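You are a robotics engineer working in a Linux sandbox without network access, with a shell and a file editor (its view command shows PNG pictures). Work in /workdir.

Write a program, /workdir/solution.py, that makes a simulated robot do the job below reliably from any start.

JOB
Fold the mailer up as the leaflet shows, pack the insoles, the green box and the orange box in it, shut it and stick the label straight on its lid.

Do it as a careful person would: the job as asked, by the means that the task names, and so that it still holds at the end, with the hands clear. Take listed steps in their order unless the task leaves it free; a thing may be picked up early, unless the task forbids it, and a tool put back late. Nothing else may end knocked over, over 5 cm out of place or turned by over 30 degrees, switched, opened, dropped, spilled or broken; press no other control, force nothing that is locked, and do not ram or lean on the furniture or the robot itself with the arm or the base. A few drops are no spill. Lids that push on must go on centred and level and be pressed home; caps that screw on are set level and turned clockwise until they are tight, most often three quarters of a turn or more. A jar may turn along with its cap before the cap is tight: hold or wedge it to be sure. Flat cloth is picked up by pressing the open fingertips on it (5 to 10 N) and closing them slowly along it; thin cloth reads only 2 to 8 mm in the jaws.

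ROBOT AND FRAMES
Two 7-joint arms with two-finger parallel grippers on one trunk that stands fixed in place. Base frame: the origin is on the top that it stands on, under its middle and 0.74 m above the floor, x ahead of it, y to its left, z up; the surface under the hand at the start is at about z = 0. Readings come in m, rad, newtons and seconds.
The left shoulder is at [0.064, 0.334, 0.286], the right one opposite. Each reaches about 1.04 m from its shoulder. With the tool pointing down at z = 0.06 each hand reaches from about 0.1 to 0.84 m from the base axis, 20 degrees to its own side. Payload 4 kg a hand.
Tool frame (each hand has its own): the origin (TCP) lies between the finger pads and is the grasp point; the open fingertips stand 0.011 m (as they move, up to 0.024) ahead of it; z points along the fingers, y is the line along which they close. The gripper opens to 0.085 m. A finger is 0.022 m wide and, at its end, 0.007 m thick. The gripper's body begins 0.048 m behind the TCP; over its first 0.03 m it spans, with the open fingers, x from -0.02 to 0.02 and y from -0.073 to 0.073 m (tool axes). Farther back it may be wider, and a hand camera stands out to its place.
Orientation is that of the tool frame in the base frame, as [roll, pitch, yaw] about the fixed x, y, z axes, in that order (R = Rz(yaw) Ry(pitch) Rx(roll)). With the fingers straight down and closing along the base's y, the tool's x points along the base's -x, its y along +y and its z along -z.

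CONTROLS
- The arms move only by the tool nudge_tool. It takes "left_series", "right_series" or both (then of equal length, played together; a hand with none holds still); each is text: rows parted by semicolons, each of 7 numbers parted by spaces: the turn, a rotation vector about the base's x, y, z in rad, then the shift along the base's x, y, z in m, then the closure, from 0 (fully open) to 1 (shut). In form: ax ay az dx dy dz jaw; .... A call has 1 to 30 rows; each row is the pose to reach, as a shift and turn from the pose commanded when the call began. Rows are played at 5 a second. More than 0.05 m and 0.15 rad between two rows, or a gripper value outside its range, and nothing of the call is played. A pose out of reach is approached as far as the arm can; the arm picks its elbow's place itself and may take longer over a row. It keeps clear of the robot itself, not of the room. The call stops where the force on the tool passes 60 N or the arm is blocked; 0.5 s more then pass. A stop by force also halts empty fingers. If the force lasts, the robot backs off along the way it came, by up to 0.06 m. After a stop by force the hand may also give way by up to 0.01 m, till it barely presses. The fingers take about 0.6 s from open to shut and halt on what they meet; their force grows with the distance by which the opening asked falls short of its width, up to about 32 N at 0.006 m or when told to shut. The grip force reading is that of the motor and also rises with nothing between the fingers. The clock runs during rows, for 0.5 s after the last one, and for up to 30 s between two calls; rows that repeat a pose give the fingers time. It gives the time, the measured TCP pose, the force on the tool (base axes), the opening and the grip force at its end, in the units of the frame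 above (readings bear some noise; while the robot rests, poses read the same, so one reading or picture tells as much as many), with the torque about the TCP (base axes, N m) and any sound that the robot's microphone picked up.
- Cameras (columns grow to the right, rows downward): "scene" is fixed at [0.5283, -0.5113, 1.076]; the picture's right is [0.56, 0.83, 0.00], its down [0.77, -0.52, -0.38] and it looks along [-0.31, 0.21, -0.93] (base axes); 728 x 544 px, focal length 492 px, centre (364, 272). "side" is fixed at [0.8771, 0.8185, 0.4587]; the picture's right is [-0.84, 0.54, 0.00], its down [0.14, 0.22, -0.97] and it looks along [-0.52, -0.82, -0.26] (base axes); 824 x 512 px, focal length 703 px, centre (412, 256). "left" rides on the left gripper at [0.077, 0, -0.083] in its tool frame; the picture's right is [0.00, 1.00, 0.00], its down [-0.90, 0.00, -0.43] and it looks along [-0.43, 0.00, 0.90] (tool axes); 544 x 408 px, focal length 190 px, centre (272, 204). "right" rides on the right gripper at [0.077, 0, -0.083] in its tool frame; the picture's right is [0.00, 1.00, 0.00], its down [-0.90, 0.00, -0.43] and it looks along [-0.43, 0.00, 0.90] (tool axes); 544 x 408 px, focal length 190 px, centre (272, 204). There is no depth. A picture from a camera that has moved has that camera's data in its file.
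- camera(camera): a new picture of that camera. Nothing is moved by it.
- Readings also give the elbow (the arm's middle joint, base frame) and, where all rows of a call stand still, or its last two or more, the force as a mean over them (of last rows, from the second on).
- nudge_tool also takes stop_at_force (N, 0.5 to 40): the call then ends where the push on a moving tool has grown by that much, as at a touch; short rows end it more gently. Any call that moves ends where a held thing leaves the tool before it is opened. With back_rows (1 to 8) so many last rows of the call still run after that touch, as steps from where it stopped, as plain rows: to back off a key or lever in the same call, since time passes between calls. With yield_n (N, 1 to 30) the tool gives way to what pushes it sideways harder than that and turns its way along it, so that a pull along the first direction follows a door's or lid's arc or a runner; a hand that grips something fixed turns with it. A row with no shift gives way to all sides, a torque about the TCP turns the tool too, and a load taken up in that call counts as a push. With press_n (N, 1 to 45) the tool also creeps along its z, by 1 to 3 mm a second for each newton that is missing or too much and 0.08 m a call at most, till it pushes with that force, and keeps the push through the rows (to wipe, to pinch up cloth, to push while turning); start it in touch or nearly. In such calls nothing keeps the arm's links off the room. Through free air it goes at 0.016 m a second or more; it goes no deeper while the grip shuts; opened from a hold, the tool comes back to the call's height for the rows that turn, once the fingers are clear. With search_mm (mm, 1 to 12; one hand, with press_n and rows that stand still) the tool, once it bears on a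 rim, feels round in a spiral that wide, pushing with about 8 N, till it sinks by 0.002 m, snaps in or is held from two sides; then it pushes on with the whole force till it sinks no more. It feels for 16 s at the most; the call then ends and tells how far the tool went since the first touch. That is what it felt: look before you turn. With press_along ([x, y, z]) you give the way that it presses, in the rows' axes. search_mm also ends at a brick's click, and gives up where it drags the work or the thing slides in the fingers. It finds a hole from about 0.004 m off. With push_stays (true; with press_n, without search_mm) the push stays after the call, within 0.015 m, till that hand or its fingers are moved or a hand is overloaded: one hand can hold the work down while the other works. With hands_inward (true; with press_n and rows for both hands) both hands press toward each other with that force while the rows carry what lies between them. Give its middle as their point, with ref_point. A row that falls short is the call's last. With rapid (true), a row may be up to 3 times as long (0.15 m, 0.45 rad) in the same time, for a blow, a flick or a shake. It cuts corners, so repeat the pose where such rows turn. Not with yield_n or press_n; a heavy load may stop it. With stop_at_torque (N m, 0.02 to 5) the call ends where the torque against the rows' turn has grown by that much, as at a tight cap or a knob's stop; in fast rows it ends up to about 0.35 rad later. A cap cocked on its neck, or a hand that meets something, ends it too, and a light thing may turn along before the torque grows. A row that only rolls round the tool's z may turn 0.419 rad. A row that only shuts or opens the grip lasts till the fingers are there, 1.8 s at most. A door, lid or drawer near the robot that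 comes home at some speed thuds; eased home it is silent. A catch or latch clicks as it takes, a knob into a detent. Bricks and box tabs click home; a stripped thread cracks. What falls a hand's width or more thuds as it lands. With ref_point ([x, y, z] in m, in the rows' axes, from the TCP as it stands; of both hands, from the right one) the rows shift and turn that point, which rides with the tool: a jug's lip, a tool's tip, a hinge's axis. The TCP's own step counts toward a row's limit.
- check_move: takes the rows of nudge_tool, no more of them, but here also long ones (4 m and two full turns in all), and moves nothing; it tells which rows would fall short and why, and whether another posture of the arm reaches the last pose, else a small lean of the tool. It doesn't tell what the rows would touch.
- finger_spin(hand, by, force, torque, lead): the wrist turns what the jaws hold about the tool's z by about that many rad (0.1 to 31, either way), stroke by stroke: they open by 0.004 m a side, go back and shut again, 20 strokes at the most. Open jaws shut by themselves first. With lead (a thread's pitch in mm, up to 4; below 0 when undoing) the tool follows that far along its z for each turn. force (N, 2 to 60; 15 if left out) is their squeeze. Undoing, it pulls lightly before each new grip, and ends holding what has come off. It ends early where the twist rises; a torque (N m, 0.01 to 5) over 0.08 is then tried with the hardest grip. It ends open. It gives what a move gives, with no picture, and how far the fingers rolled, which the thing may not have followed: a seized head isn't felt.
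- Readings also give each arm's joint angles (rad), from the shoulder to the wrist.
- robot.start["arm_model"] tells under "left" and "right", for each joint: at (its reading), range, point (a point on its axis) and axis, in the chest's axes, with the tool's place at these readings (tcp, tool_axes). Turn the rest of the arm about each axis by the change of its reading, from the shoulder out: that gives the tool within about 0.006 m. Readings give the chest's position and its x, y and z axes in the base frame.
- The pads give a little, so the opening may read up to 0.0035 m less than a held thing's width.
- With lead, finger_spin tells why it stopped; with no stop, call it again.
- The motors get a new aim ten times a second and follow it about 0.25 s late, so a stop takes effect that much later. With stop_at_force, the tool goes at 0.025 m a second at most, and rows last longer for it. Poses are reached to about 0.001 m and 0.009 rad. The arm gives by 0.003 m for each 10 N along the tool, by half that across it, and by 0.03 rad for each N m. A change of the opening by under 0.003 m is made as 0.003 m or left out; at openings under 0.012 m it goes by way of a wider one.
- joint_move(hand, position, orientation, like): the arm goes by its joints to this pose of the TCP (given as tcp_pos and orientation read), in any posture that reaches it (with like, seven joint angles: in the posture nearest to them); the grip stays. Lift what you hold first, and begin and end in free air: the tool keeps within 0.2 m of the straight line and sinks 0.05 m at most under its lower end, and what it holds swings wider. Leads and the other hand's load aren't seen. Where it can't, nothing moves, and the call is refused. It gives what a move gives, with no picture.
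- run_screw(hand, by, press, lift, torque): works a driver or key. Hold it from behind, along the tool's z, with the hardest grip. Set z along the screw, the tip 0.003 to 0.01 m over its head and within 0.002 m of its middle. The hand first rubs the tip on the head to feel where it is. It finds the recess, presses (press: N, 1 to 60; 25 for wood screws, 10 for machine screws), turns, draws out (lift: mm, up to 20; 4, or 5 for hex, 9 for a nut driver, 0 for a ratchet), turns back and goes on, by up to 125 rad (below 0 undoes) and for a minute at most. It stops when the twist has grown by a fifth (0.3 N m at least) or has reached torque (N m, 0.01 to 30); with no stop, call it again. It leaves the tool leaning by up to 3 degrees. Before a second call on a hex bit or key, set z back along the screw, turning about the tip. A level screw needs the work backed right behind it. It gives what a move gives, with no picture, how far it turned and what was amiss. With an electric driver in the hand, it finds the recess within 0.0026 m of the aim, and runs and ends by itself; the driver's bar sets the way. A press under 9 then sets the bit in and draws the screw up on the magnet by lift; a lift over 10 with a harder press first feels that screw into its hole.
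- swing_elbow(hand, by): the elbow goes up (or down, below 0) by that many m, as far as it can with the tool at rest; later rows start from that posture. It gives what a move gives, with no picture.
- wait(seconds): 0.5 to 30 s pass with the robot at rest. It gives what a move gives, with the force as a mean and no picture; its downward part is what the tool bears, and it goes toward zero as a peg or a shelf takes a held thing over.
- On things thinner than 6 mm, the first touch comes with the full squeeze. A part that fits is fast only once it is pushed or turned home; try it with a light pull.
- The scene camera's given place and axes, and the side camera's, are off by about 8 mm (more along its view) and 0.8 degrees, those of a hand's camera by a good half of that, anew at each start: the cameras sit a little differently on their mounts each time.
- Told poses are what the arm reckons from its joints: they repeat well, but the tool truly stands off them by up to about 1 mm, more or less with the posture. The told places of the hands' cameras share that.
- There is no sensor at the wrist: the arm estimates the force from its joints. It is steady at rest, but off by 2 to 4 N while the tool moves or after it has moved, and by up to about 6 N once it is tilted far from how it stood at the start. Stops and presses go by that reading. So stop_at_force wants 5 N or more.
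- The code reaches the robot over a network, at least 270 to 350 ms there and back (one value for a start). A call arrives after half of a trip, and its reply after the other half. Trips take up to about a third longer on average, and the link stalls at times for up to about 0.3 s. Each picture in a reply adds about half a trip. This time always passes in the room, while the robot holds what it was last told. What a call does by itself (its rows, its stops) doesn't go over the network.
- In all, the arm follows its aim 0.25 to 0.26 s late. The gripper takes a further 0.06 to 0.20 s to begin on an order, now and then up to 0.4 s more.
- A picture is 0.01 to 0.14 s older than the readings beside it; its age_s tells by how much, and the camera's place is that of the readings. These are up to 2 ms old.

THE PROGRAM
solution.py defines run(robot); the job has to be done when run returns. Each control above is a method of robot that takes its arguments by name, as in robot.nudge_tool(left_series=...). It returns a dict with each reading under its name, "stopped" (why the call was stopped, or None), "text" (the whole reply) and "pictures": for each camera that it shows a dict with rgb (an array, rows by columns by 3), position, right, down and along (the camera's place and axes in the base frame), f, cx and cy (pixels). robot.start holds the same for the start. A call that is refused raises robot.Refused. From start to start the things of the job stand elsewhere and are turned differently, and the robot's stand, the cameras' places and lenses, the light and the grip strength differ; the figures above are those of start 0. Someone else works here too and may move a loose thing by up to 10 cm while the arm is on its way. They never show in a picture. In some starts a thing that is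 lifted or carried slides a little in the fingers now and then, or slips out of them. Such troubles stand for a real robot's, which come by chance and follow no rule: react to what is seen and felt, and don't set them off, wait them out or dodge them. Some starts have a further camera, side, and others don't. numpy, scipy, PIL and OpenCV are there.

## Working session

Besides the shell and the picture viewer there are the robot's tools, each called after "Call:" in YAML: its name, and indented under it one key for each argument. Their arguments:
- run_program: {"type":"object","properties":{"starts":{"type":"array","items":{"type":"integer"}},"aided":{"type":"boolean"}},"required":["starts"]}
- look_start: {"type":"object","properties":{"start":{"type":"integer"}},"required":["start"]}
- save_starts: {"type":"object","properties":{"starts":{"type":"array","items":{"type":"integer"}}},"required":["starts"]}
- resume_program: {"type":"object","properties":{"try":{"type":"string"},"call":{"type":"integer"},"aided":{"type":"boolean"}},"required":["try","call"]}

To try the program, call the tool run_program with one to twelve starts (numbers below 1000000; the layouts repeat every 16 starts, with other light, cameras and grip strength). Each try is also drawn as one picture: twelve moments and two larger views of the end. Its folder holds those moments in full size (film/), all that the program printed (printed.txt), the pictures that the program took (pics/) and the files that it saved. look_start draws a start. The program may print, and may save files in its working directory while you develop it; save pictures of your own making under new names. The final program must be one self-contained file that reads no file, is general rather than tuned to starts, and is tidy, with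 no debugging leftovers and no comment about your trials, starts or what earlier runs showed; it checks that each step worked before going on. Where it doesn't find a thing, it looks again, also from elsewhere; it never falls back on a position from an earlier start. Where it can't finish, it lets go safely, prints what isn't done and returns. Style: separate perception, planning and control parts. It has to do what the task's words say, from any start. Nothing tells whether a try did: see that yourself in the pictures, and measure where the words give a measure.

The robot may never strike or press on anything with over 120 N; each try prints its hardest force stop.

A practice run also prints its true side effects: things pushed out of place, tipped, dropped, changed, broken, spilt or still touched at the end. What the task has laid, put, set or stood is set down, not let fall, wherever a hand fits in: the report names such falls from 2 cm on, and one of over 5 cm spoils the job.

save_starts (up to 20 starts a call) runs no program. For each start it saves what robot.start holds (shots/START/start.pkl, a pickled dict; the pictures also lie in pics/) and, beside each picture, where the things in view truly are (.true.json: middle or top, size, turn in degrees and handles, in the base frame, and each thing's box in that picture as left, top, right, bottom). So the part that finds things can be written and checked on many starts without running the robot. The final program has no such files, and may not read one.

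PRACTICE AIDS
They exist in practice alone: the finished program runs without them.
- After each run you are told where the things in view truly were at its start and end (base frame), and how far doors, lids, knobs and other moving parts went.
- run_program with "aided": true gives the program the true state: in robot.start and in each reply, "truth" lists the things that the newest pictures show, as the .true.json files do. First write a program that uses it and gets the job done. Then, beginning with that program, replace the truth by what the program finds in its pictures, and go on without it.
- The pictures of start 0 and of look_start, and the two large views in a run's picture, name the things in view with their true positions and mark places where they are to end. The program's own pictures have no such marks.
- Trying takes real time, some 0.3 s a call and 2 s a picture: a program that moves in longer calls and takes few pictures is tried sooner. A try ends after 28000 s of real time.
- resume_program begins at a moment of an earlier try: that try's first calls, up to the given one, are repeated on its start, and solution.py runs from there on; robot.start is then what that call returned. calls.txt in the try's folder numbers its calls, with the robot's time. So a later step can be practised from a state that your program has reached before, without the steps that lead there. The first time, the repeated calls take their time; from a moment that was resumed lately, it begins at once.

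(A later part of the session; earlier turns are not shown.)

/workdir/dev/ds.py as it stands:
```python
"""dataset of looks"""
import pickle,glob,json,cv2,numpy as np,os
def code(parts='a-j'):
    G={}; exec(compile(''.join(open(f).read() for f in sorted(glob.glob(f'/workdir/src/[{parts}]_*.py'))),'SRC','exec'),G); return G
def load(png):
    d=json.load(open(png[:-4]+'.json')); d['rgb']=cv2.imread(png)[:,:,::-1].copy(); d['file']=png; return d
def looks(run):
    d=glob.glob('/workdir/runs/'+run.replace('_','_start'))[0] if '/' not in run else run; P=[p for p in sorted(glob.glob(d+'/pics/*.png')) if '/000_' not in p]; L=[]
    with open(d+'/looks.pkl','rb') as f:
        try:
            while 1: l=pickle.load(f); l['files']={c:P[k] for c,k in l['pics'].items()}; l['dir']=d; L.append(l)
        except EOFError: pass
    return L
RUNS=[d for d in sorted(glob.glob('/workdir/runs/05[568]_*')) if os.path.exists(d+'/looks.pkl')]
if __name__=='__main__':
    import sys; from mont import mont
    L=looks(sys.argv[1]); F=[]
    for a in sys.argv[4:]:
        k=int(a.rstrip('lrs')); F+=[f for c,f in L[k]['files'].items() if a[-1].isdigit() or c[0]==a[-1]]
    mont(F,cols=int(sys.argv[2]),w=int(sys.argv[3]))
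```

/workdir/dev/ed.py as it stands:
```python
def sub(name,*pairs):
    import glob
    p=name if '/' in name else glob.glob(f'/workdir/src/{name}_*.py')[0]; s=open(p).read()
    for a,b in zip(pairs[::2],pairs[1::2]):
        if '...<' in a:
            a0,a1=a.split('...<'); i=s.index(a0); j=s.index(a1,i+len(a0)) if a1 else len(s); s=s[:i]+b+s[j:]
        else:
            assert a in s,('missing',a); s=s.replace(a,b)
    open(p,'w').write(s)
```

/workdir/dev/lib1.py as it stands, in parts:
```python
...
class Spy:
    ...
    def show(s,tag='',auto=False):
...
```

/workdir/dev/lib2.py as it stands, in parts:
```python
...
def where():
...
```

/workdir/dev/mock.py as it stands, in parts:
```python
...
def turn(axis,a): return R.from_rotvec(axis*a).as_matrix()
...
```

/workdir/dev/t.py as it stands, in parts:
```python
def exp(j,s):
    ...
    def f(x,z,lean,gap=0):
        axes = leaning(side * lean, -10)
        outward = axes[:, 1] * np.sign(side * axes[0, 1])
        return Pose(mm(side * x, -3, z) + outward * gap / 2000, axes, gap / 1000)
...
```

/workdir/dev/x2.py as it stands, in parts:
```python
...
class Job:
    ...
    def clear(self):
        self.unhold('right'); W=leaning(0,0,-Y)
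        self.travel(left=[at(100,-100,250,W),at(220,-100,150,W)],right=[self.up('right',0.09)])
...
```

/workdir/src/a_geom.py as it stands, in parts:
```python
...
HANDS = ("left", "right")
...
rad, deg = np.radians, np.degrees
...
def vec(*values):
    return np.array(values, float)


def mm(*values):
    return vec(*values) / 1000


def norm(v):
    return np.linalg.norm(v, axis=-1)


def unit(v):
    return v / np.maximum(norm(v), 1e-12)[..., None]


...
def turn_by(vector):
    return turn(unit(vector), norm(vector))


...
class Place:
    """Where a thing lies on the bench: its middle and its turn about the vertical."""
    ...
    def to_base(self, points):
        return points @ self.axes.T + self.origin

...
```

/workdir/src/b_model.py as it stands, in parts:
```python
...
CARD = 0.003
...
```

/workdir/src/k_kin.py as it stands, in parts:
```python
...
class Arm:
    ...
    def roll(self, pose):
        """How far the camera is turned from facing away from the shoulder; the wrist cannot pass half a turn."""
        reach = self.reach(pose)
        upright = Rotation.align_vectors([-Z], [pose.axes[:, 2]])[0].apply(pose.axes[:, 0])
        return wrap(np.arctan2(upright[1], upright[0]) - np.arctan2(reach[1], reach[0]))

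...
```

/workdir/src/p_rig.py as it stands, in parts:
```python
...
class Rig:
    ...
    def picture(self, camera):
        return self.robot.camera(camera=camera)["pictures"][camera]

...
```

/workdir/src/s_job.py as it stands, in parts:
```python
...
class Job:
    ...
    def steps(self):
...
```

View /workdir/v/a.png

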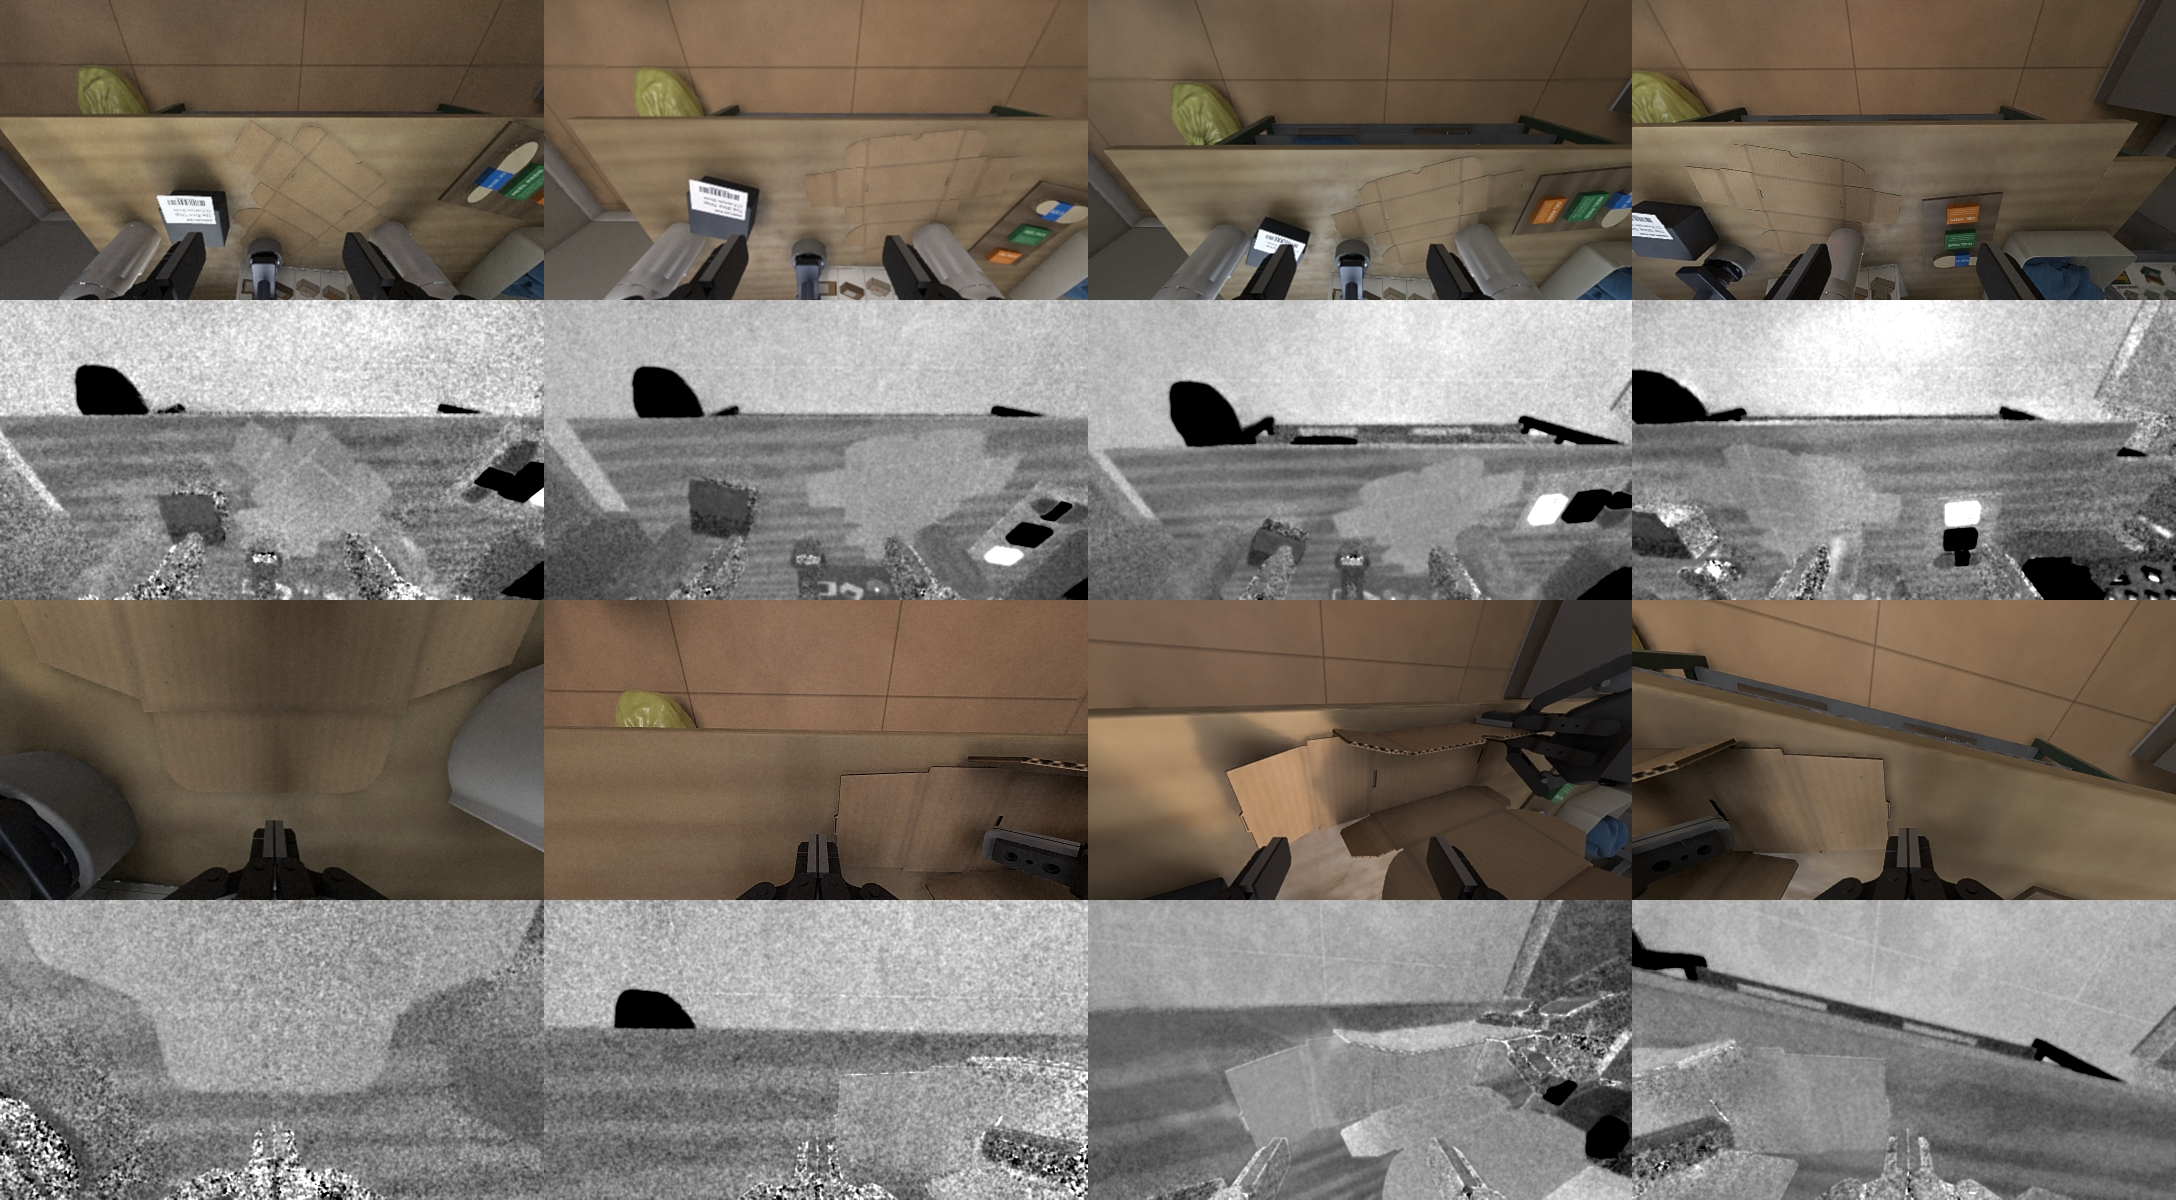

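```bash
cd /workdir && cat > /tmp/c.py <<'EOF'
import sys; sys.path.insert(0,'dev')
from ds import *
G=code('a-b'); np.set_printoptions(precision=2,suppress=True,linewidth=200)
for r in RUNS[::5]:
  for h in('left','right'):
    M=[]
    for l in looks(r):
        if h in l['files']:
            p=json.load(open(l['files'][h][:-4]+'.json')); t=G['Pose'](*l['hands'][h][1:])
            M.append([*(np.array(p['position'])-t.tcp)@t.axes*1000,*np.array(p['along'])@t.axes*1000,p['f']])
    print(r[-11:],h,np.median(M,0),np.std(M,0))
ims=[]
for r,k,c in (('058_53',0,'left'),('058_48',0,'right'),('058_52',1,'right'),('058_48',2,'right')):
    l=looks(r)[k]; im=cv2.imread(l['files'].get(c) or l['files']['left'])[200:]; ims.append(cv2.resize(np.uint8(255*(im/255)**0.55),None,fx=1.8,fy=1.8,interpolation=cv2.INTER_CUBIC))
cv2.imwrite('v/a.png',np.vstack([np.hstack(ims[:2]),np.hstack(ims[2:])]))
EOF
python3 /tmp/c.py
```

```text
055_start17 left [  75.32   -0.6   -83.78 -430.29    0.25  902.68  189.6 ] [0.35 0.88 0.29 0.27 0.62 0.13 0.  ]
055_start17 right [  76.96   -0.08  -82.25 -429.76    0.81  902.89  189.6 ] [0.28 0.26 0.22 0.81 0.86 0.38 0.  ]
055_start31 left [  77.9    -0.75  -83.9  -430.47    0.3   902.63  189.6 ] [0.66 0.34 0.26 0.72 1.09 0.35 0.  ]
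055_start31 right [  76.84    0.09  -82.72 -430.09    0.25  902.84  189.6 ] [0.15 0.16 0.32 0.94 0.9  0.46 0.  ]
056_start39 left [  75.78   -0.97  -83.55 -430.66   -1.32  902.57  189.6 ] [0.25 0.79 0.25 0.73 0.68 0.36 0.  ]
056_start39 right [  76.79   -0.    -81.78 -430.3    -1.12  902.68  189.6 ] [0.13 0.55 0.4  1.33 1.27 0.64 0.  ]
058_start50 left [  75.65   -0.4   -83.55 -429.4     1.28  903.11  189.6 ] [0.34 0.56 0.26 0.61 1.   0.29 0.  ]
058_start50 right [  77.09   -0.03  -82.72 -429.34    1.13  903.16  189.6 ] [0.41 0.35 0.4  1.1  1.18 0.53 0.  ]
058_start59 left [  77.19   -1.22  -84.24 -429.88    0.39  902.91  189.6 ] [0.98 0.67 0.49 0.97 1.2  0.47 0.  ]
058_start59 right [  77.17    0.14  -82.37 -430.14    0.57  902.8   189.6 ] [0.26 0.4  0.33 1.02 1.25 0.48 0.  ]
```

View /workdir/v/a.png

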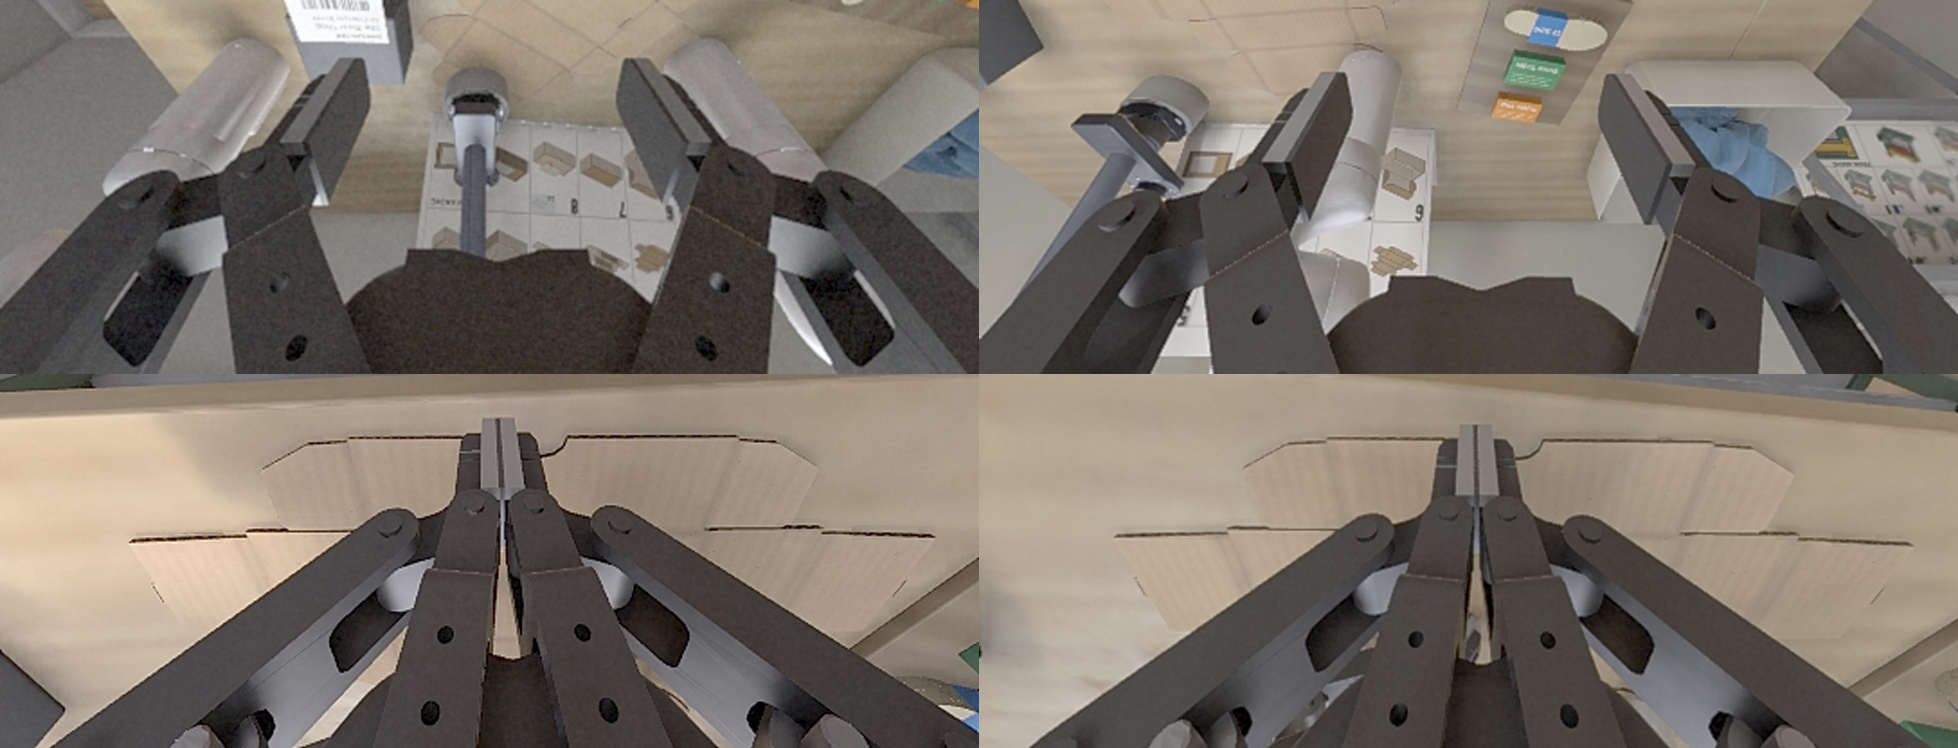

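```bash
cd /workdir && PYTHONPATH=dev python3 - <<'EOF'
from ed import sub
sub('b','# cuts runs along...<def panel_corners','''# All in mm on the flat blank.
Panel = namedtuple("Panel", "parent hinge outline")


def both_sides(*half):
    return [(-x, y) for x, y in half[::-1]] + list(half)


def both_ends(*half):
    return [(x, -y) for x, y in half] + list(half[::-1])


def mailer_panels():
    panels = {
        "floor": Panel(None, (0, 0), both_sides((93, -49), (93, 49))),
        "front": Panel("floor", (0, -49), both_sides((4, -100), (9, -104), (10, -109), (90, -109), (90, -49))),
        "back": Panel("floor", (0, 49), both_sides((90, 110), (90, 49))),
        "lid": Panel("back", (0, 110), both_sides((82, 205), (82, 110))),
        "tuck": Panel("lid", (0, 205), both_sides((57, 259), (71, 253), (77, 239), (77, 205))),
    }
    ear = [(90, 52), (130, 52), (134, 56), (134, 91), (109, 106), (90, 107)]
    for side in (1, -1):
        for name, parent, hinge, outline in (
                ("front ear", "front", 90, [(x, -y) for x, y in ear]),
                ("back ear", "back", 90, ear),
                ("wing", "lid", 82, [(82, 112), (100, 119), (118, 131), (133, 151), (133, 180), (82, 197)]),
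                ("outer", "floor", 93, both_ends((93, 50), (154, 50))),
                ("top", ("outer", side), 154, both_ends((154, 45.5), (161, 45.5))),
                ("inner", ("top", side), 161, both_ends((161, 45.5), (219, 43), (219, 9), (223, 8)))):
            panels[name, side] = Panel(parent, (side * hinge, 0), [(side * x, y) for x, y in outline])
    return panels


PANELS = mailer_panels()
SLOTS = [both_ends((side * 83, 11), (side * 88, 11)) for side in (1, -1)]


def folded(folds):
    """For each panel its turn and shift from the flat blank, with the creases bent by the given degrees."""
    frames = {}
    for name, panel in PANELS.items():
        axes, shift = frames[name] = frames.get(panel.parent, (np.eye(3), np.zeros(3)))
        if folds.get(name):
            x, y = panel.hinge
            bent = axes @ turn((np.sign(y), -np.sign(x), 0), rad(folds[name]))
            frames[name] = bent, shift + (axes - bent) @ (x / 1000, y / 1000, CARD / 2)
    return frames


''','panel.cuts','panel.outline')
EOF
cat > src/c_edges.py <<'EOF'


# ======================================================================================================
# Perception: fitting the edges of a model to pictures
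# ======================================================================================================
# A model's edges are cut into pieces. A piece is four points: its two ends, a point a little outside of
# its middle, and its middle moved to one face of the card (the middle itself on an edge without depth).
# A model is a function from its parameters to an array of pieces.

PROFILE_STEP = 0.5  # pixels
PROFILE_MARGIN = 7


class View:
    """A picture and its camera; the columns of axes are the picture's right, its down and the line of sight."""

    def __init__(self, picture, position=None, axes=None, balls=()):
        self.rgb = np.asarray(picture["rgb"], np.float32)
        self.focal, self.centre = picture["f"], vec(picture["cx"], picture["cy"]) - 0.5
        self.position = vec(*picture["position"]) if position is None else position
        self.axes = np.transpose([picture[name] for name in ("right", "down", "along")]) if axes is None else axes
        self.balls = np.reshape(balls, (-1, 4))

    def project(self, points):
        seen = (points - self.position) @ self.axes
        return self.centre + self.focal * seen[..., :2] / np.maximum(seen[..., 2:], 1e-4)

    def colours(self, pixels):
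        """The colours at a grid of pixels."""
        pixels = np.clip(pixels, -9999, 9999).astype(np.float32)
        return cv2.remap(self.rgb, pixels, None, cv2.INTER_LINEAR, borderMode=cv2.BORDER_REPLICATE)

    def shows(self, points):
        """Which points are inside the picture and not behind a hand."""
        pixels = self.project(points)
        inside = np.all((pixels > 1) & (pixels < vec(*self.rgb.shape[1::-1]) - 2), axis=-1)
        rays, balls = points - self.position, self.balls[:, :3] - self.position
        along = unit(rays) @ balls.T
        behind = (norm(balls) ** 2 - along ** 2 < self.balls[:, 3] ** 2) & (0 < along) & (along < norm(rays)[..., None])
        return inside & ~behind.any(axis=-1)


def brightness(rgb):
    return np.log(rgb.mean(axis=-1) + 6)


def redness(rgb):
    """A tint that is higher on the card than on the bench, in the light and in the shade."""
    return np.log(rgb + 4) @ np.float32([1, -1.4, 0.4])


def outline_pieces(corners, depth=0.0, longest=0.016):
    """The pieces round a level polygon, which lies halfway through something of the given depth."""
    ahead = np.roll(corners, -1, axis=0)
    up = Z * np.sign(np.cross(corners, ahead)[:, 2].sum())
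    pieces = []
    for start, end in zip(corners, ahead):
        stops = np.linspace(start, end, int(np.ceil(norm(end - start) / longest)) + 1)
        for a, b in itertools.pairwise(stops):
            middle = (a + b) / 2
            pieces.append([a, b, middle + 0.001 * np.cross(unit(b - a), up), middle + depth / 2 * Z])
    return np.array(pieces)


def step_in(tones, blur, floor):
    """How clearly a tone rises at each place along some profiles, from -1 to 1; a rise by floor is half clear."""
    blur /= PROFILE_STEP
    rise = ndimage.gaussian_filter1d(tones, blur, order=1, mode="nearest") * blur * np.sqrt(2 * np.pi)
    return rise / np.hypot(ndimage.maximum_filter1d(abs(rise), int(6 * blur) | 1), floor)


class Profiles:
    """What some views show across the pieces of a model: for each piece and each shift of it, a score."""

    def __init__(self, fit, values, free, reach):
        pieces = fit.model(values)
        nudged = [fit.model(values + 0.01 * fit.spreads * (np.arange(len(values)) == k)) for k in free]
        middles = np.array([each[:, :2].mean(axis=1) for each in (pieces, *nudged)])
        shifts = np.arange(-reach - PROFILE_MARGIN, reach + PROFILE_MARGIN + PROFILE_STEP / 2, PROFILE_STEP)
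        parts = []
        for view in fit.views:
            index = np.flatnonzero(view.shows(pieces[:, :2]).all(axis=1) & fit.unhidden(values, pieces, view))
            index = index[norm(np.diff(view.project(pieces[index, :2]), axis=1)[:, 0]) > 3]
            if len(index):
                colours, normals, widths, lengths = self.sample(view, pieces[index], shifts)
                pixels = view.project(middles[:, index])
                slopes = ((pixels[1:] - pixels[0]) * normals).sum(axis=-1).T / 0.01
                scale = view.focal / norm(middles[0, index] - view.position) / 1000
                parts.append((fit.evidence(colours, widths, pieces[index]), slopes, scale,
                              np.sqrt(np.minimum(lengths / 20, 1)), index))
        if not parts:
            parts = [(np.zeros((0, len(shifts))), np.zeros((0, len(free))), *np.zeros((3, 0), int))]
        # slopes: pixels for one spread of each free parameter; scale: pixels for a millimetre
        scores, self.slopes, self.scale, self.weights, self.index = map(np.concatenate, zip(*parts))
        inner = abs(shifts) <= reach
        self.shifts, self.scores = shifts[inner], scores[:, inner]

    @staticmethod
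    def sample(view, pieces, shifts):
        """The mean colours along each piece, outward from the rim of the face that is seen;
        also, in the picture, that outward direction, the width of the cut face and the piece's length."""
        middle = pieces[:, :2].mean(axis=1)
        outward, up, eye = pieces[:, 2] - middle, pieces[:, 3] - middle, view.position - middle
        up = up * np.sign((up * eye).sum(axis=1, keepdims=True))
        cut_seen = (outward * eye).sum(axis=1, keepdims=True) > 0
        a, b, outside, under = view.project(np.array([pieces[:, 0], pieces[:, 1], middle + outward - up * cut_seen,
                                                      middle - 2 * up]) + up)
        normals = unit(b - a)[:, ::-1] * [1, -1]
        normals *= np.sign(((outside - a) * normals).sum(axis=1, keepdims=True))
        across = shifts[:, None] * normals[:, None]
        colours = np.mean([view.colours(point[:, None] + across) for point in np.linspace(a, b, 12)[1:-1]], axis=0)
        return colours, normals, np.maximum(((under - a) * normals).sum(axis=1), 0), norm(b - a)

    def total(self, changes):
        """The score for each of some changes of the free parameters, counted in their spreads."""
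        places = np.rint((changes @ self.slopes.T - self.shifts[0]) / PROFILE_STEP).astype(int)
        within = (places >= 0) & (places < len(self.shifts))
        return (self.scores[np.arange(len(self.scores)), places * within] * within) @ self.weights


class Fit:
    """Finds the parameters with which a model's edges lie on what the views show.
    expected and spreads tell what is known beforehand; a parameter without spread is fixed."""

    def __init__(self, views, model, evidence, expected, spreads, unhidden=lambda *_: True):
        self.views, self.model, self.evidence, self.unhidden = views, model, evidence, unhidden
        self.expected, self.spreads = vec(*expected), vec(*spreads)
        self.values, self.doubts = self.expected.copy(), self.spreads.copy()
        self.score = self.support = 0

    def strain(self, values):
        return (values - self.expected) / np.maximum(self.spreads, 1e-9)

    def search(self, free, cells, steps, reach, span=2.5):
        """Tries a grid of values for some parameters, span spreads each way.
        The pictures are read anew for each of so many cells; each cell is searched in so many steps."""
        def grid(count):
            return np.array(list(itertools.product((2 * np.arange(count) + 1) / count - 1, repeat=len(free))))

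        changes, options = span / cells * grid(steps), []
        for cell in span * grid(cells):
            values = self.values.copy()
            values[free] += cell * self.spreads[free]
            scores = Profiles(self, values, free, reach).total(changes)
            scores = scores - 0.25 * norm(self.strain(values)[free] + changes) ** 2
            values[free] += changes[scores.argmax()] * self.spreads[free]
            options.append((scores.max(), values))
        self.score, self.values = max(options, key=lambda option: option[0])

    def refine(self):
        """Draws each piece to the best edge near it, by least squares."""
        free = np.flatnonzero(self.spreads)
        for windows in ((3, 2.5, 2, 1.5), (1.5, 1.2, 1, 1)):
            seen, change = Profiles(self, self.values, free, 7), np.zeros(len(free))
            error = np.hypot(0.6, 0.7 * seen.scale)
            for window in windows:
                misses = seen.shifts - (seen.slopes @ change)[:, None]
                near = np.exp(-0.5 * (misses / (window * error[:, None])) ** 2)
                best = np.arange(len(misses)), (seen.scores * near ** 0.2).argmax(axis=1)
                sure = np.maximum(seen.scores[best], 0) * near[best]
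                pull = seen.slopes.T * sure * seen.weights / error ** 2
                stiffness = pull @ seen.slopes + np.eye(len(free))
                change += np.linalg.solve(stiffness, pull @ misses[best] - self.strain(self.values)[free] - change)
            self.values[free] += change * self.spreads[free]
        self.doubts[free] = self.spreads[free] * np.sqrt(np.diag(np.linalg.inv(stiffness)))
        self.score = seen.total(change) - 0.25 * norm(self.strain(self.values)) ** 2
        self.support = sure @ seen.weights / (seen.weights.sum() + 2)
        self.seen, self.misses, self.sure = seen, misses[best], sure
EOF
cat > src/d_card.py <<'EOF'


# ======================================================================================================
# Perception: the mailer
# ======================================================================================================


def card_evidence(colours, widths, pieces):
    light, tint = step_in(brightness(colours), 0.8, 0.05), step_in(redness(colours), 1.8, 0.03)
    rows, places = np.arange(len(colours))[:, None], np.arange(colours.shape[1])

    def beyond(steps, pixels):
        return steps[rows, np.clip(places + np.rint(pixels[:, None] / PROFILE_STEP).astype(int), 0, places[-1])]

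    half = np.where(widths > 0.5, np.maximum(widths, 2.2), 0) / 2
    rims = (abs(beyond(light, widths / 2 - half)) + abs(beyond(light, widths / 2 + half))) / 2
    return 0.8 * rims + 0.4 * beyond(tint, widths) - 0.25


class Card:
    """The mailer's edges, at any place and with any folds."""

    def __init__(self):
        self.names = list(PANELS)
        self.map = np.full((1200, 1200), 255, np.uint8)  # the panels of the blank, in half millimetres
        for k, panel in enumerate(PANELS.values()):
            cv2.fillPoly(self.map, [np.int32(2 * np.array(panel.outline) + 600)], k)
        pieces, owners = [], []
        for k, panel in enumerate(PANELS.values()):
            for piece in self.around(panel.outline):
                beside = self.panel_at(piece[2])
                if beside == 255:
                    pieces.append(piece)
                    owners.append((k, k))
                elif self.names[beside] == panel.parent:
                    middle = piece[:2].mean(axis=0)
                    for height in (-0.0025, 0.0036):
                        pieces.append(np.array([*piece[:2], middle - 0.001 * Z, middle]) + height * Z)
                        owners.append((k, beside))
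        for piece in np.concatenate([self.around(slot) for slot in SLOTS]):
            piece[2] = piece[0] + piece[1] - piece[2]
            pieces.append(piece)
            owners.append((0, 0))
        self.flat, self.owners = np.array(pieces), np.array(owners, int).T

    @staticmethod
    def around(outline):
        return outline_pieces(np.array([mm(x, y, 0) + CARD / 2 * Z for x, y in outline]), CARD)

    def panel_at(self, points):
        x, y = np.moveaxis(np.clip(np.rint(2000 * points[..., :2]) + 600, 0, 1199).astype(int), -1, 0)
        return self.map[y, x]

    def frames(self, values):
        """The panels' turns and shifts in the base frame; values are the place and then the folds."""
        place = Place(*values[:3])
        axes, shifts = map(np.array, zip(*folded(dict(zip(self.names[1:], values[3:]))).values()))
        return place.axes @ axes, place.to_base(shifts)

    def pieces(self, values):
        """A crease's two edges, outside and inside, lie halfway between where its two panels would take them."""
        axes, shifts = (part[self.owners].mean(axis=0) for part in self.frames(values))
        return self.flat @ axes.transpose(0, 2, 1) + shifts[:, None]

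    def unhidden(self, values, pieces, view):
        axes, shifts = self.frames(values)
        middle = pieces[:, :2].mean(axis=1)
        up = pieces[:, 3] - middle
        rim = middle + 1.2 * up * np.sign((up * (view.position - middle)).sum(axis=1, keepdims=True))
        points, eye = (rim - shifts[:, None]) @ axes, (view.position - shifts[:, None]) @ axes
        hidden = (self.owners[0] != self.owners[1]) & (values[2 + self.owners[0]] < 40)
        for face in (0, CARD):
            share = (face - points[..., 2:]) / (eye - points + 1e-9)[..., 2:]
            met = self.panel_at(points + share * (eye - points)) == np.arange(len(axes))[:, None]
            hidden |= (met & (abs(share[..., 0] - 0.5) < 0.5)).any(axis=0)
        return ~hidden
EOF
cat >> dev/ds.py <<'EOF'
TN={'front':'front wall','back':'back wall','lid':'lid','tuck':'tuck flap'}
for s,a in((1,'right '),(-1,'left ')): TN.update({('front ear',s):a+'front ear',('back ear',s):a+'back ear',('wing',s):a+'lid wing',('outer',s):a+'outer wall',('top',s):a+'wall top',('inner',s):a+'inner wall'})
def tvals(G,l): return np.array([*l['place'][1:],*[l['truth'].get('mailer '+TN[n],{}).get('now',0) for n in list(G['PANELS'])[1:]]])
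_a=np.arcsin(.43); NOM=(np.array([.077,0,-.083]),np.array([[0,1,0],[-np.cos(_a),0,-.43],[-.43,0,np.cos(_a)]]).T)
def mkview(G,l,h,m=np.zeros(6)):
    P={k:G['Pose'](*v[1:]) for k,v in l['hands'].items()}; t=P[h]
    balls=np.vstack([G['hand_balls'](p)[:9 if k==h else 99] for k,p in P.items()])
    v=G['View'](load(l['files'][h]),t.tcp+t.axes@(NOM[0]+m[:3]),t.axes@G['turn_by'](m[3:])@NOM[1],balls); v.tool=t; return v
def draw(view,P,z=2,cols=None,gamma=.7):
    im=cv2.resize(np.uint8(255*(view.rgb[...,::-1]/255)**gamma),None,fx=z,fy=z,interpolation=cv2.INTER_CUBIC)
    m=P[:,:2].mean(1); up=P[:,3]-m; up*=np.sign((up*(view.position-m)).sum(1,keepdims=True))
    for k,(a,b) in enumerate((view.project(P[:,:2]+up[:,None])+.5)*z-.5):
        cv2.line(im,tuple(np.int32((a*.7+b*.3)*8)),tuple(np.int32((a*.3+b*.7)*8)),(255,255,0) if cols is None else cols[k],1,cv2.LINE_AA,3)
    return im
def grid(ims,c,out='/workdir/v/a.png'):
    ims=list(ims)+[ims[0]*0]*(-len(ims)%c); cv2.imwrite(out,np.vstack([np.hstack(ims[k:k+c]) for k in range(0,len(ims),c)]))
EOF
cat > dev/cal.py <<'EOF'
"""true mounts from the true mailer"""
from ds import *
import sys,time; from multiprocessing import Pool
G=code(); globals().update(G); np.set_printoptions(precision=2,suppress=True,linewidth=200); card=Card(); cv2.setNumThreads(1)
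def cal(a):
    r,h=a; F=[]; sp=np.array([.005]*3+[.008]*3)
    for l in looks(r):
        if h not in l['files'] or l['kind'] not in('mailer','survey') or l['truth']['mailer']['tilt']>0.6: continue
        v=mkview(G,l,h); x=tvals(G,l); P=card.pieces(x); P=P[card.unhidden(x,P,v)]
        def model(m,v=v,P=P): A=v.tool.axes; return (P-v.position-A@m[:3])@turn_by(A@m[3:])+v.position
        F.append(Fit([v],model,card_evidence,np.zeros(6),sp))
    class Multi(Profiles):
        def __init__(s,fit,values,free,reach):
            S=[Profiles(f,values,free,reach) for f in F]; s.shifts=S[0].shifts
            for k in('scores','slopes','scale','weights','index'): setattr(s,k,np.concatenate([getattr(p,k) for p in S]))
    G['Profiles']=Multi; f=Fit([],None,None,np.zeros(6),sp); f.search([0,1,2],1,17,30); f.refine(); f.refine(); f.refine(); G['Profiles']=Profiles
    print(r[-11:],h,len(F),f.values*1000,f.doubts*1000,'%.2f'%f.support,flush=True); return f.values,f.doubts
if __name__=='__main__':
    K=[(r,h) for r in RUNS for h in HANDS]
    with Pool(2) as p: R=p.map(cal,K,1)
    pickle.dump(dict(zip(K,R)),open('/workdir/dev/mounts.pkl','wb'))
EOF
cd dev && export OMP_NUM_THREADS=1 OPENBLAS_NUM_THREADS=1 && time python3 cal.py
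```

```text
055_start17 right 9 [-6.6  -1.79  5.33 -4.3   2.01  2.25] [0.25 0.27 0.25 0.93 1.25 0.91] 0.18
055_start17 left 10 [  4.34   3.86   5.44  17.35 -18.68   6.38] [0.3  0.39 0.29 1.5  1.4  1.18] 0.13
055_start19 left 10 [ 1.07  3.17  1.81 -5.71 -8.23 -5.44] [0.24 0.31 0.19 1.18 1.17 0.83] 0.21
055_start19 right 9 [-0.56  0.67 -4.74  3.54 -3.93  2.73] [0.27 0.29 0.25 0.96 1.17 0.91] 0.20
055_start22 right 13 [ 7.01 -3.71 10.05 -7.48 -1.79  7.53] [0.22 0.33 0.28 0.95 1.26 1.16] 0.12
055_start22 left 15 [ 1.31 -2.53  1.18  8.99  1.09 -4.61] [0.2  0.24 0.19 0.95 0.91 0.67] 0.21
055_start23 left 10 [-4.38  2.4  -0.86  2.18 -2.88 -0.62] [0.29 0.33 0.22 1.31 1.36 0.92] 0.17
055_start23 right 9 [-0.05 -0.04 -3.03  3.56 -7.52  0.  ] [0.3  0.31 0.3  0.99 1.42 1.06] 0.18
055_start25 left 28 [ 3.38  2.75  0.6  -4.24 -2.73 -5.24] [0.17 0.17 0.13 0.67 0.76 0.56] 0.18
055_start31 left 10 [ 2.05  0.14 -5.43  0.87 -7.65 -3.95] [0.25 0.32 0.25 1.33 1.25 0.87] 0.19
055_start25 right 33 [10.52  1.71 -6.26 -0.48 -6.04 -1.4 ] [0.14 0.17 0.12 0.69 0.71 0.53] 0.20
055_start31 right 9 [ 0.42 -1.62  2.27 -4.96  2.72 -3.44] [0.26 0.28 0.28 0.91 1.27 0.95] 0.18
056_start33 left 13 [ 2.65 -5.76  3.72  1.07 -7.36 -4.25] [0.25 0.28 0.29 1.33 1.14 0.79] 0.18
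056_start33 right 12 [ -2.07   3.33   2.05 -11.88   0.12   0.87] [0.26 0.27 0.26 0.84 1.16 0.85] 0.17
056_start36 left 13 [-1.59  4.75 -0.54  4.52 -5.68 -1.44] [0.27 0.29 0.23 1.16 1.2  0.79] 0.17
056_start36 right 10 [ 2.55  2.22 -3.55  9.06  3.39 -0.46] [0.25 0.33 0.25 0.94 1.14 0.88] 0.18
056_start37 right 10 [-3.92 -3.74  4.65  0.72  2.25  0.06] [0.27 0.28 0.28 0.82 1.32 0.94] 0.16
056_start37 left 13 [ 6.35  0.16  2.43 -0.13 -6.69 -1.13] [0.28 0.32 0.23 1.24 1.26 0.99] 0.13
056_start38 left 15 [ 6.3  -2.49 -8.38 -1.92 -2.33  2.45] [0.24 0.25 0.19 1.01 0.99 0.67] 0.20
056_start38 right 12 [-9.1   4.22  7.24 -0.03 -3.64  3.1 ] [0.23 0.26 0.21 0.72 1.1  0.74] 0.17
056_start39 right 10 [  0.02   2.69 -11.65  -6.47  -0.58   2.71] [0.25 0.32 0.26 0.95 1.18 0.87] 0.18
056_start39 left 13 [ 6.13 -9.4  -7.36 -1.39 -3.48  1.93] [0.24 0.28 0.2  1.08 1.05 0.75] 0.18
056_start43 right 9 [-2.29 -2.72 -4.07  0.45 -6.34 -2.62] [0.24 0.29 0.23 1.   1.13 0.88] 0.20
056_start43 left 14 [-6.84 -5.37  4.83  6.89 -9.88 -4.4 ] [0.27 0.3  0.21 0.87 1.24 0.9 ] 0.13
056_start47 left 28 [-0.9   1.14  1.48  6.41  2.04 -7.48] [0.16 0.16 0.14 0.67 0.71 0.55] 0.21
056_start47 right 37 [ 5.79  5.1   0.94 -1.13  3.09 -0.37] [0.13 0.13 0.11 0.55 0.67 0.47] 0.22
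058_start48 left 28 [-0.89  0.83 -2.12  3.9  -1.04 -0.87] [0.16 0.17 0.15 0.73 0.7  0.53] 0.19
058_start49 left 17 [ 5.77 -1.39  0.1  -5.84 -9.68 -0.26] [0.24 0.23 0.22 1.04 1.02 0.71] 0.20
058_start48 right 35 [-1.66 -1.75  2.16  5.83  2.39  0.1 ] [0.14 0.14 0.12 0.62 0.72 0.48] 0.20
058_start50 left 13 [-0.55 -3.07  3.56 11.68  8.08  4.7 ] [0.28 0.3  0.26 1.19 1.22 0.94] 0.15
058_start49 right 18 [ 0.04 -0.78 -1.63  7.58 -0.75  3.05] [0.19 0.25 0.21 0.79 0.94 0.76] 0.16
058_start50 right 10 [-2.    1.26  3.84 -1.72 -5.69  3.47] [0.25 0.27 0.26 0.88 1.19 0.91] 0.19
058_start52 left 28 [-1.82  1.11  1.18 -0.39 -3.51  2.88] [0.16 0.15 0.13 0.65 0.69 0.51] 0.21
058_start53 left 28 [-3.52 -1.71  0.64 -0.55 -8.42 -0.69] [0.15 0.15 0.14 0.66 0.68 0.51] 0.21
058_start52 right 35 [  8.44  -4.09   0.81 -12.14  -1.74  -1.62] [0.18 0.18 0.16 0.74 0.9  0.62] 0.15
058_start53 right 35 [ 3.2   3.55  4.92  2.39 -6.07 -1.95] [0.13 0.13 0.12 0.56 0.73 0.49] 0.21
058_start54 left 30 [ 2.95 -1.85  0.65 -2.89  2.91  1.92] [0.15 0.16 0.14 0.69 0.67 0.51] 0.20
058_start55 left 13 [-2.7   1.25  8.38  4.12 -3.4  -0.23] [0.25 0.3  0.21 1.2  1.19 0.85] 0.16
058_start54 right 37 [-1.81  4.66  5.18  4.11  0.52  2.56] [0.13 0.13 0.12 0.54 0.66 0.48] 0.20
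058_start55 right 10 [-3.53 -0.04  8.7  -5.99 -5.97  2.91] [0.26 0.29 0.27 0.85 1.22 0.93] 0.18
058_start59 left 31 [  2.3   -4.11 -10.54  -0.47   4.23  -2.56] [0.16 0.16 0.13 0.64 0.67 0.49] 0.20
058_start59 right 36 [ 1.42 -1.89  3.48 -5.07 -4.45  1.48] [0.13 0.14 0.13 0.62 0.66 0.48] 0.21
real	0m20.601s
user	0m34.701s
sys	0m4.469s
```

```bash
cd /workdir/dev && cat > ov.py <<'EOF'
from ds import *
import sys
G=code(); globals().update(G); card=Card(); MT=pickle.load(open('/workdir/dev/mounts.pkl','rb')); ims=[]
for a in sys.argv[2:]:
    if '_' in a: L=looks(a); continue
    l=L[int(a[:-1])]; h={'l':'left','r':'right'}[a[-1]]; v=mkview(G,l,h,MT[l['dir'],h][0]); x=tvals(G,l); P=card.pieces(x); P=P[card.unhidden(x,P,v)&v.shows(P[:,:2]).all(1)]
    c=np.clip(np.median(v.project(P[:,0]),0).astype(int),[160,110],[544-160,408-110]); ims.append(draw(v,P,2)[2*c[1]-220:2*c[1]+220,2*c[0]-320:2*c[0]+320])
grid(ims,int(sys.argv[1]))
EOF
python3 ov.py 3 058_53 0l 1r 4l 5l 12l 14l 22r 26r 48r
```

```text
(no output)
```

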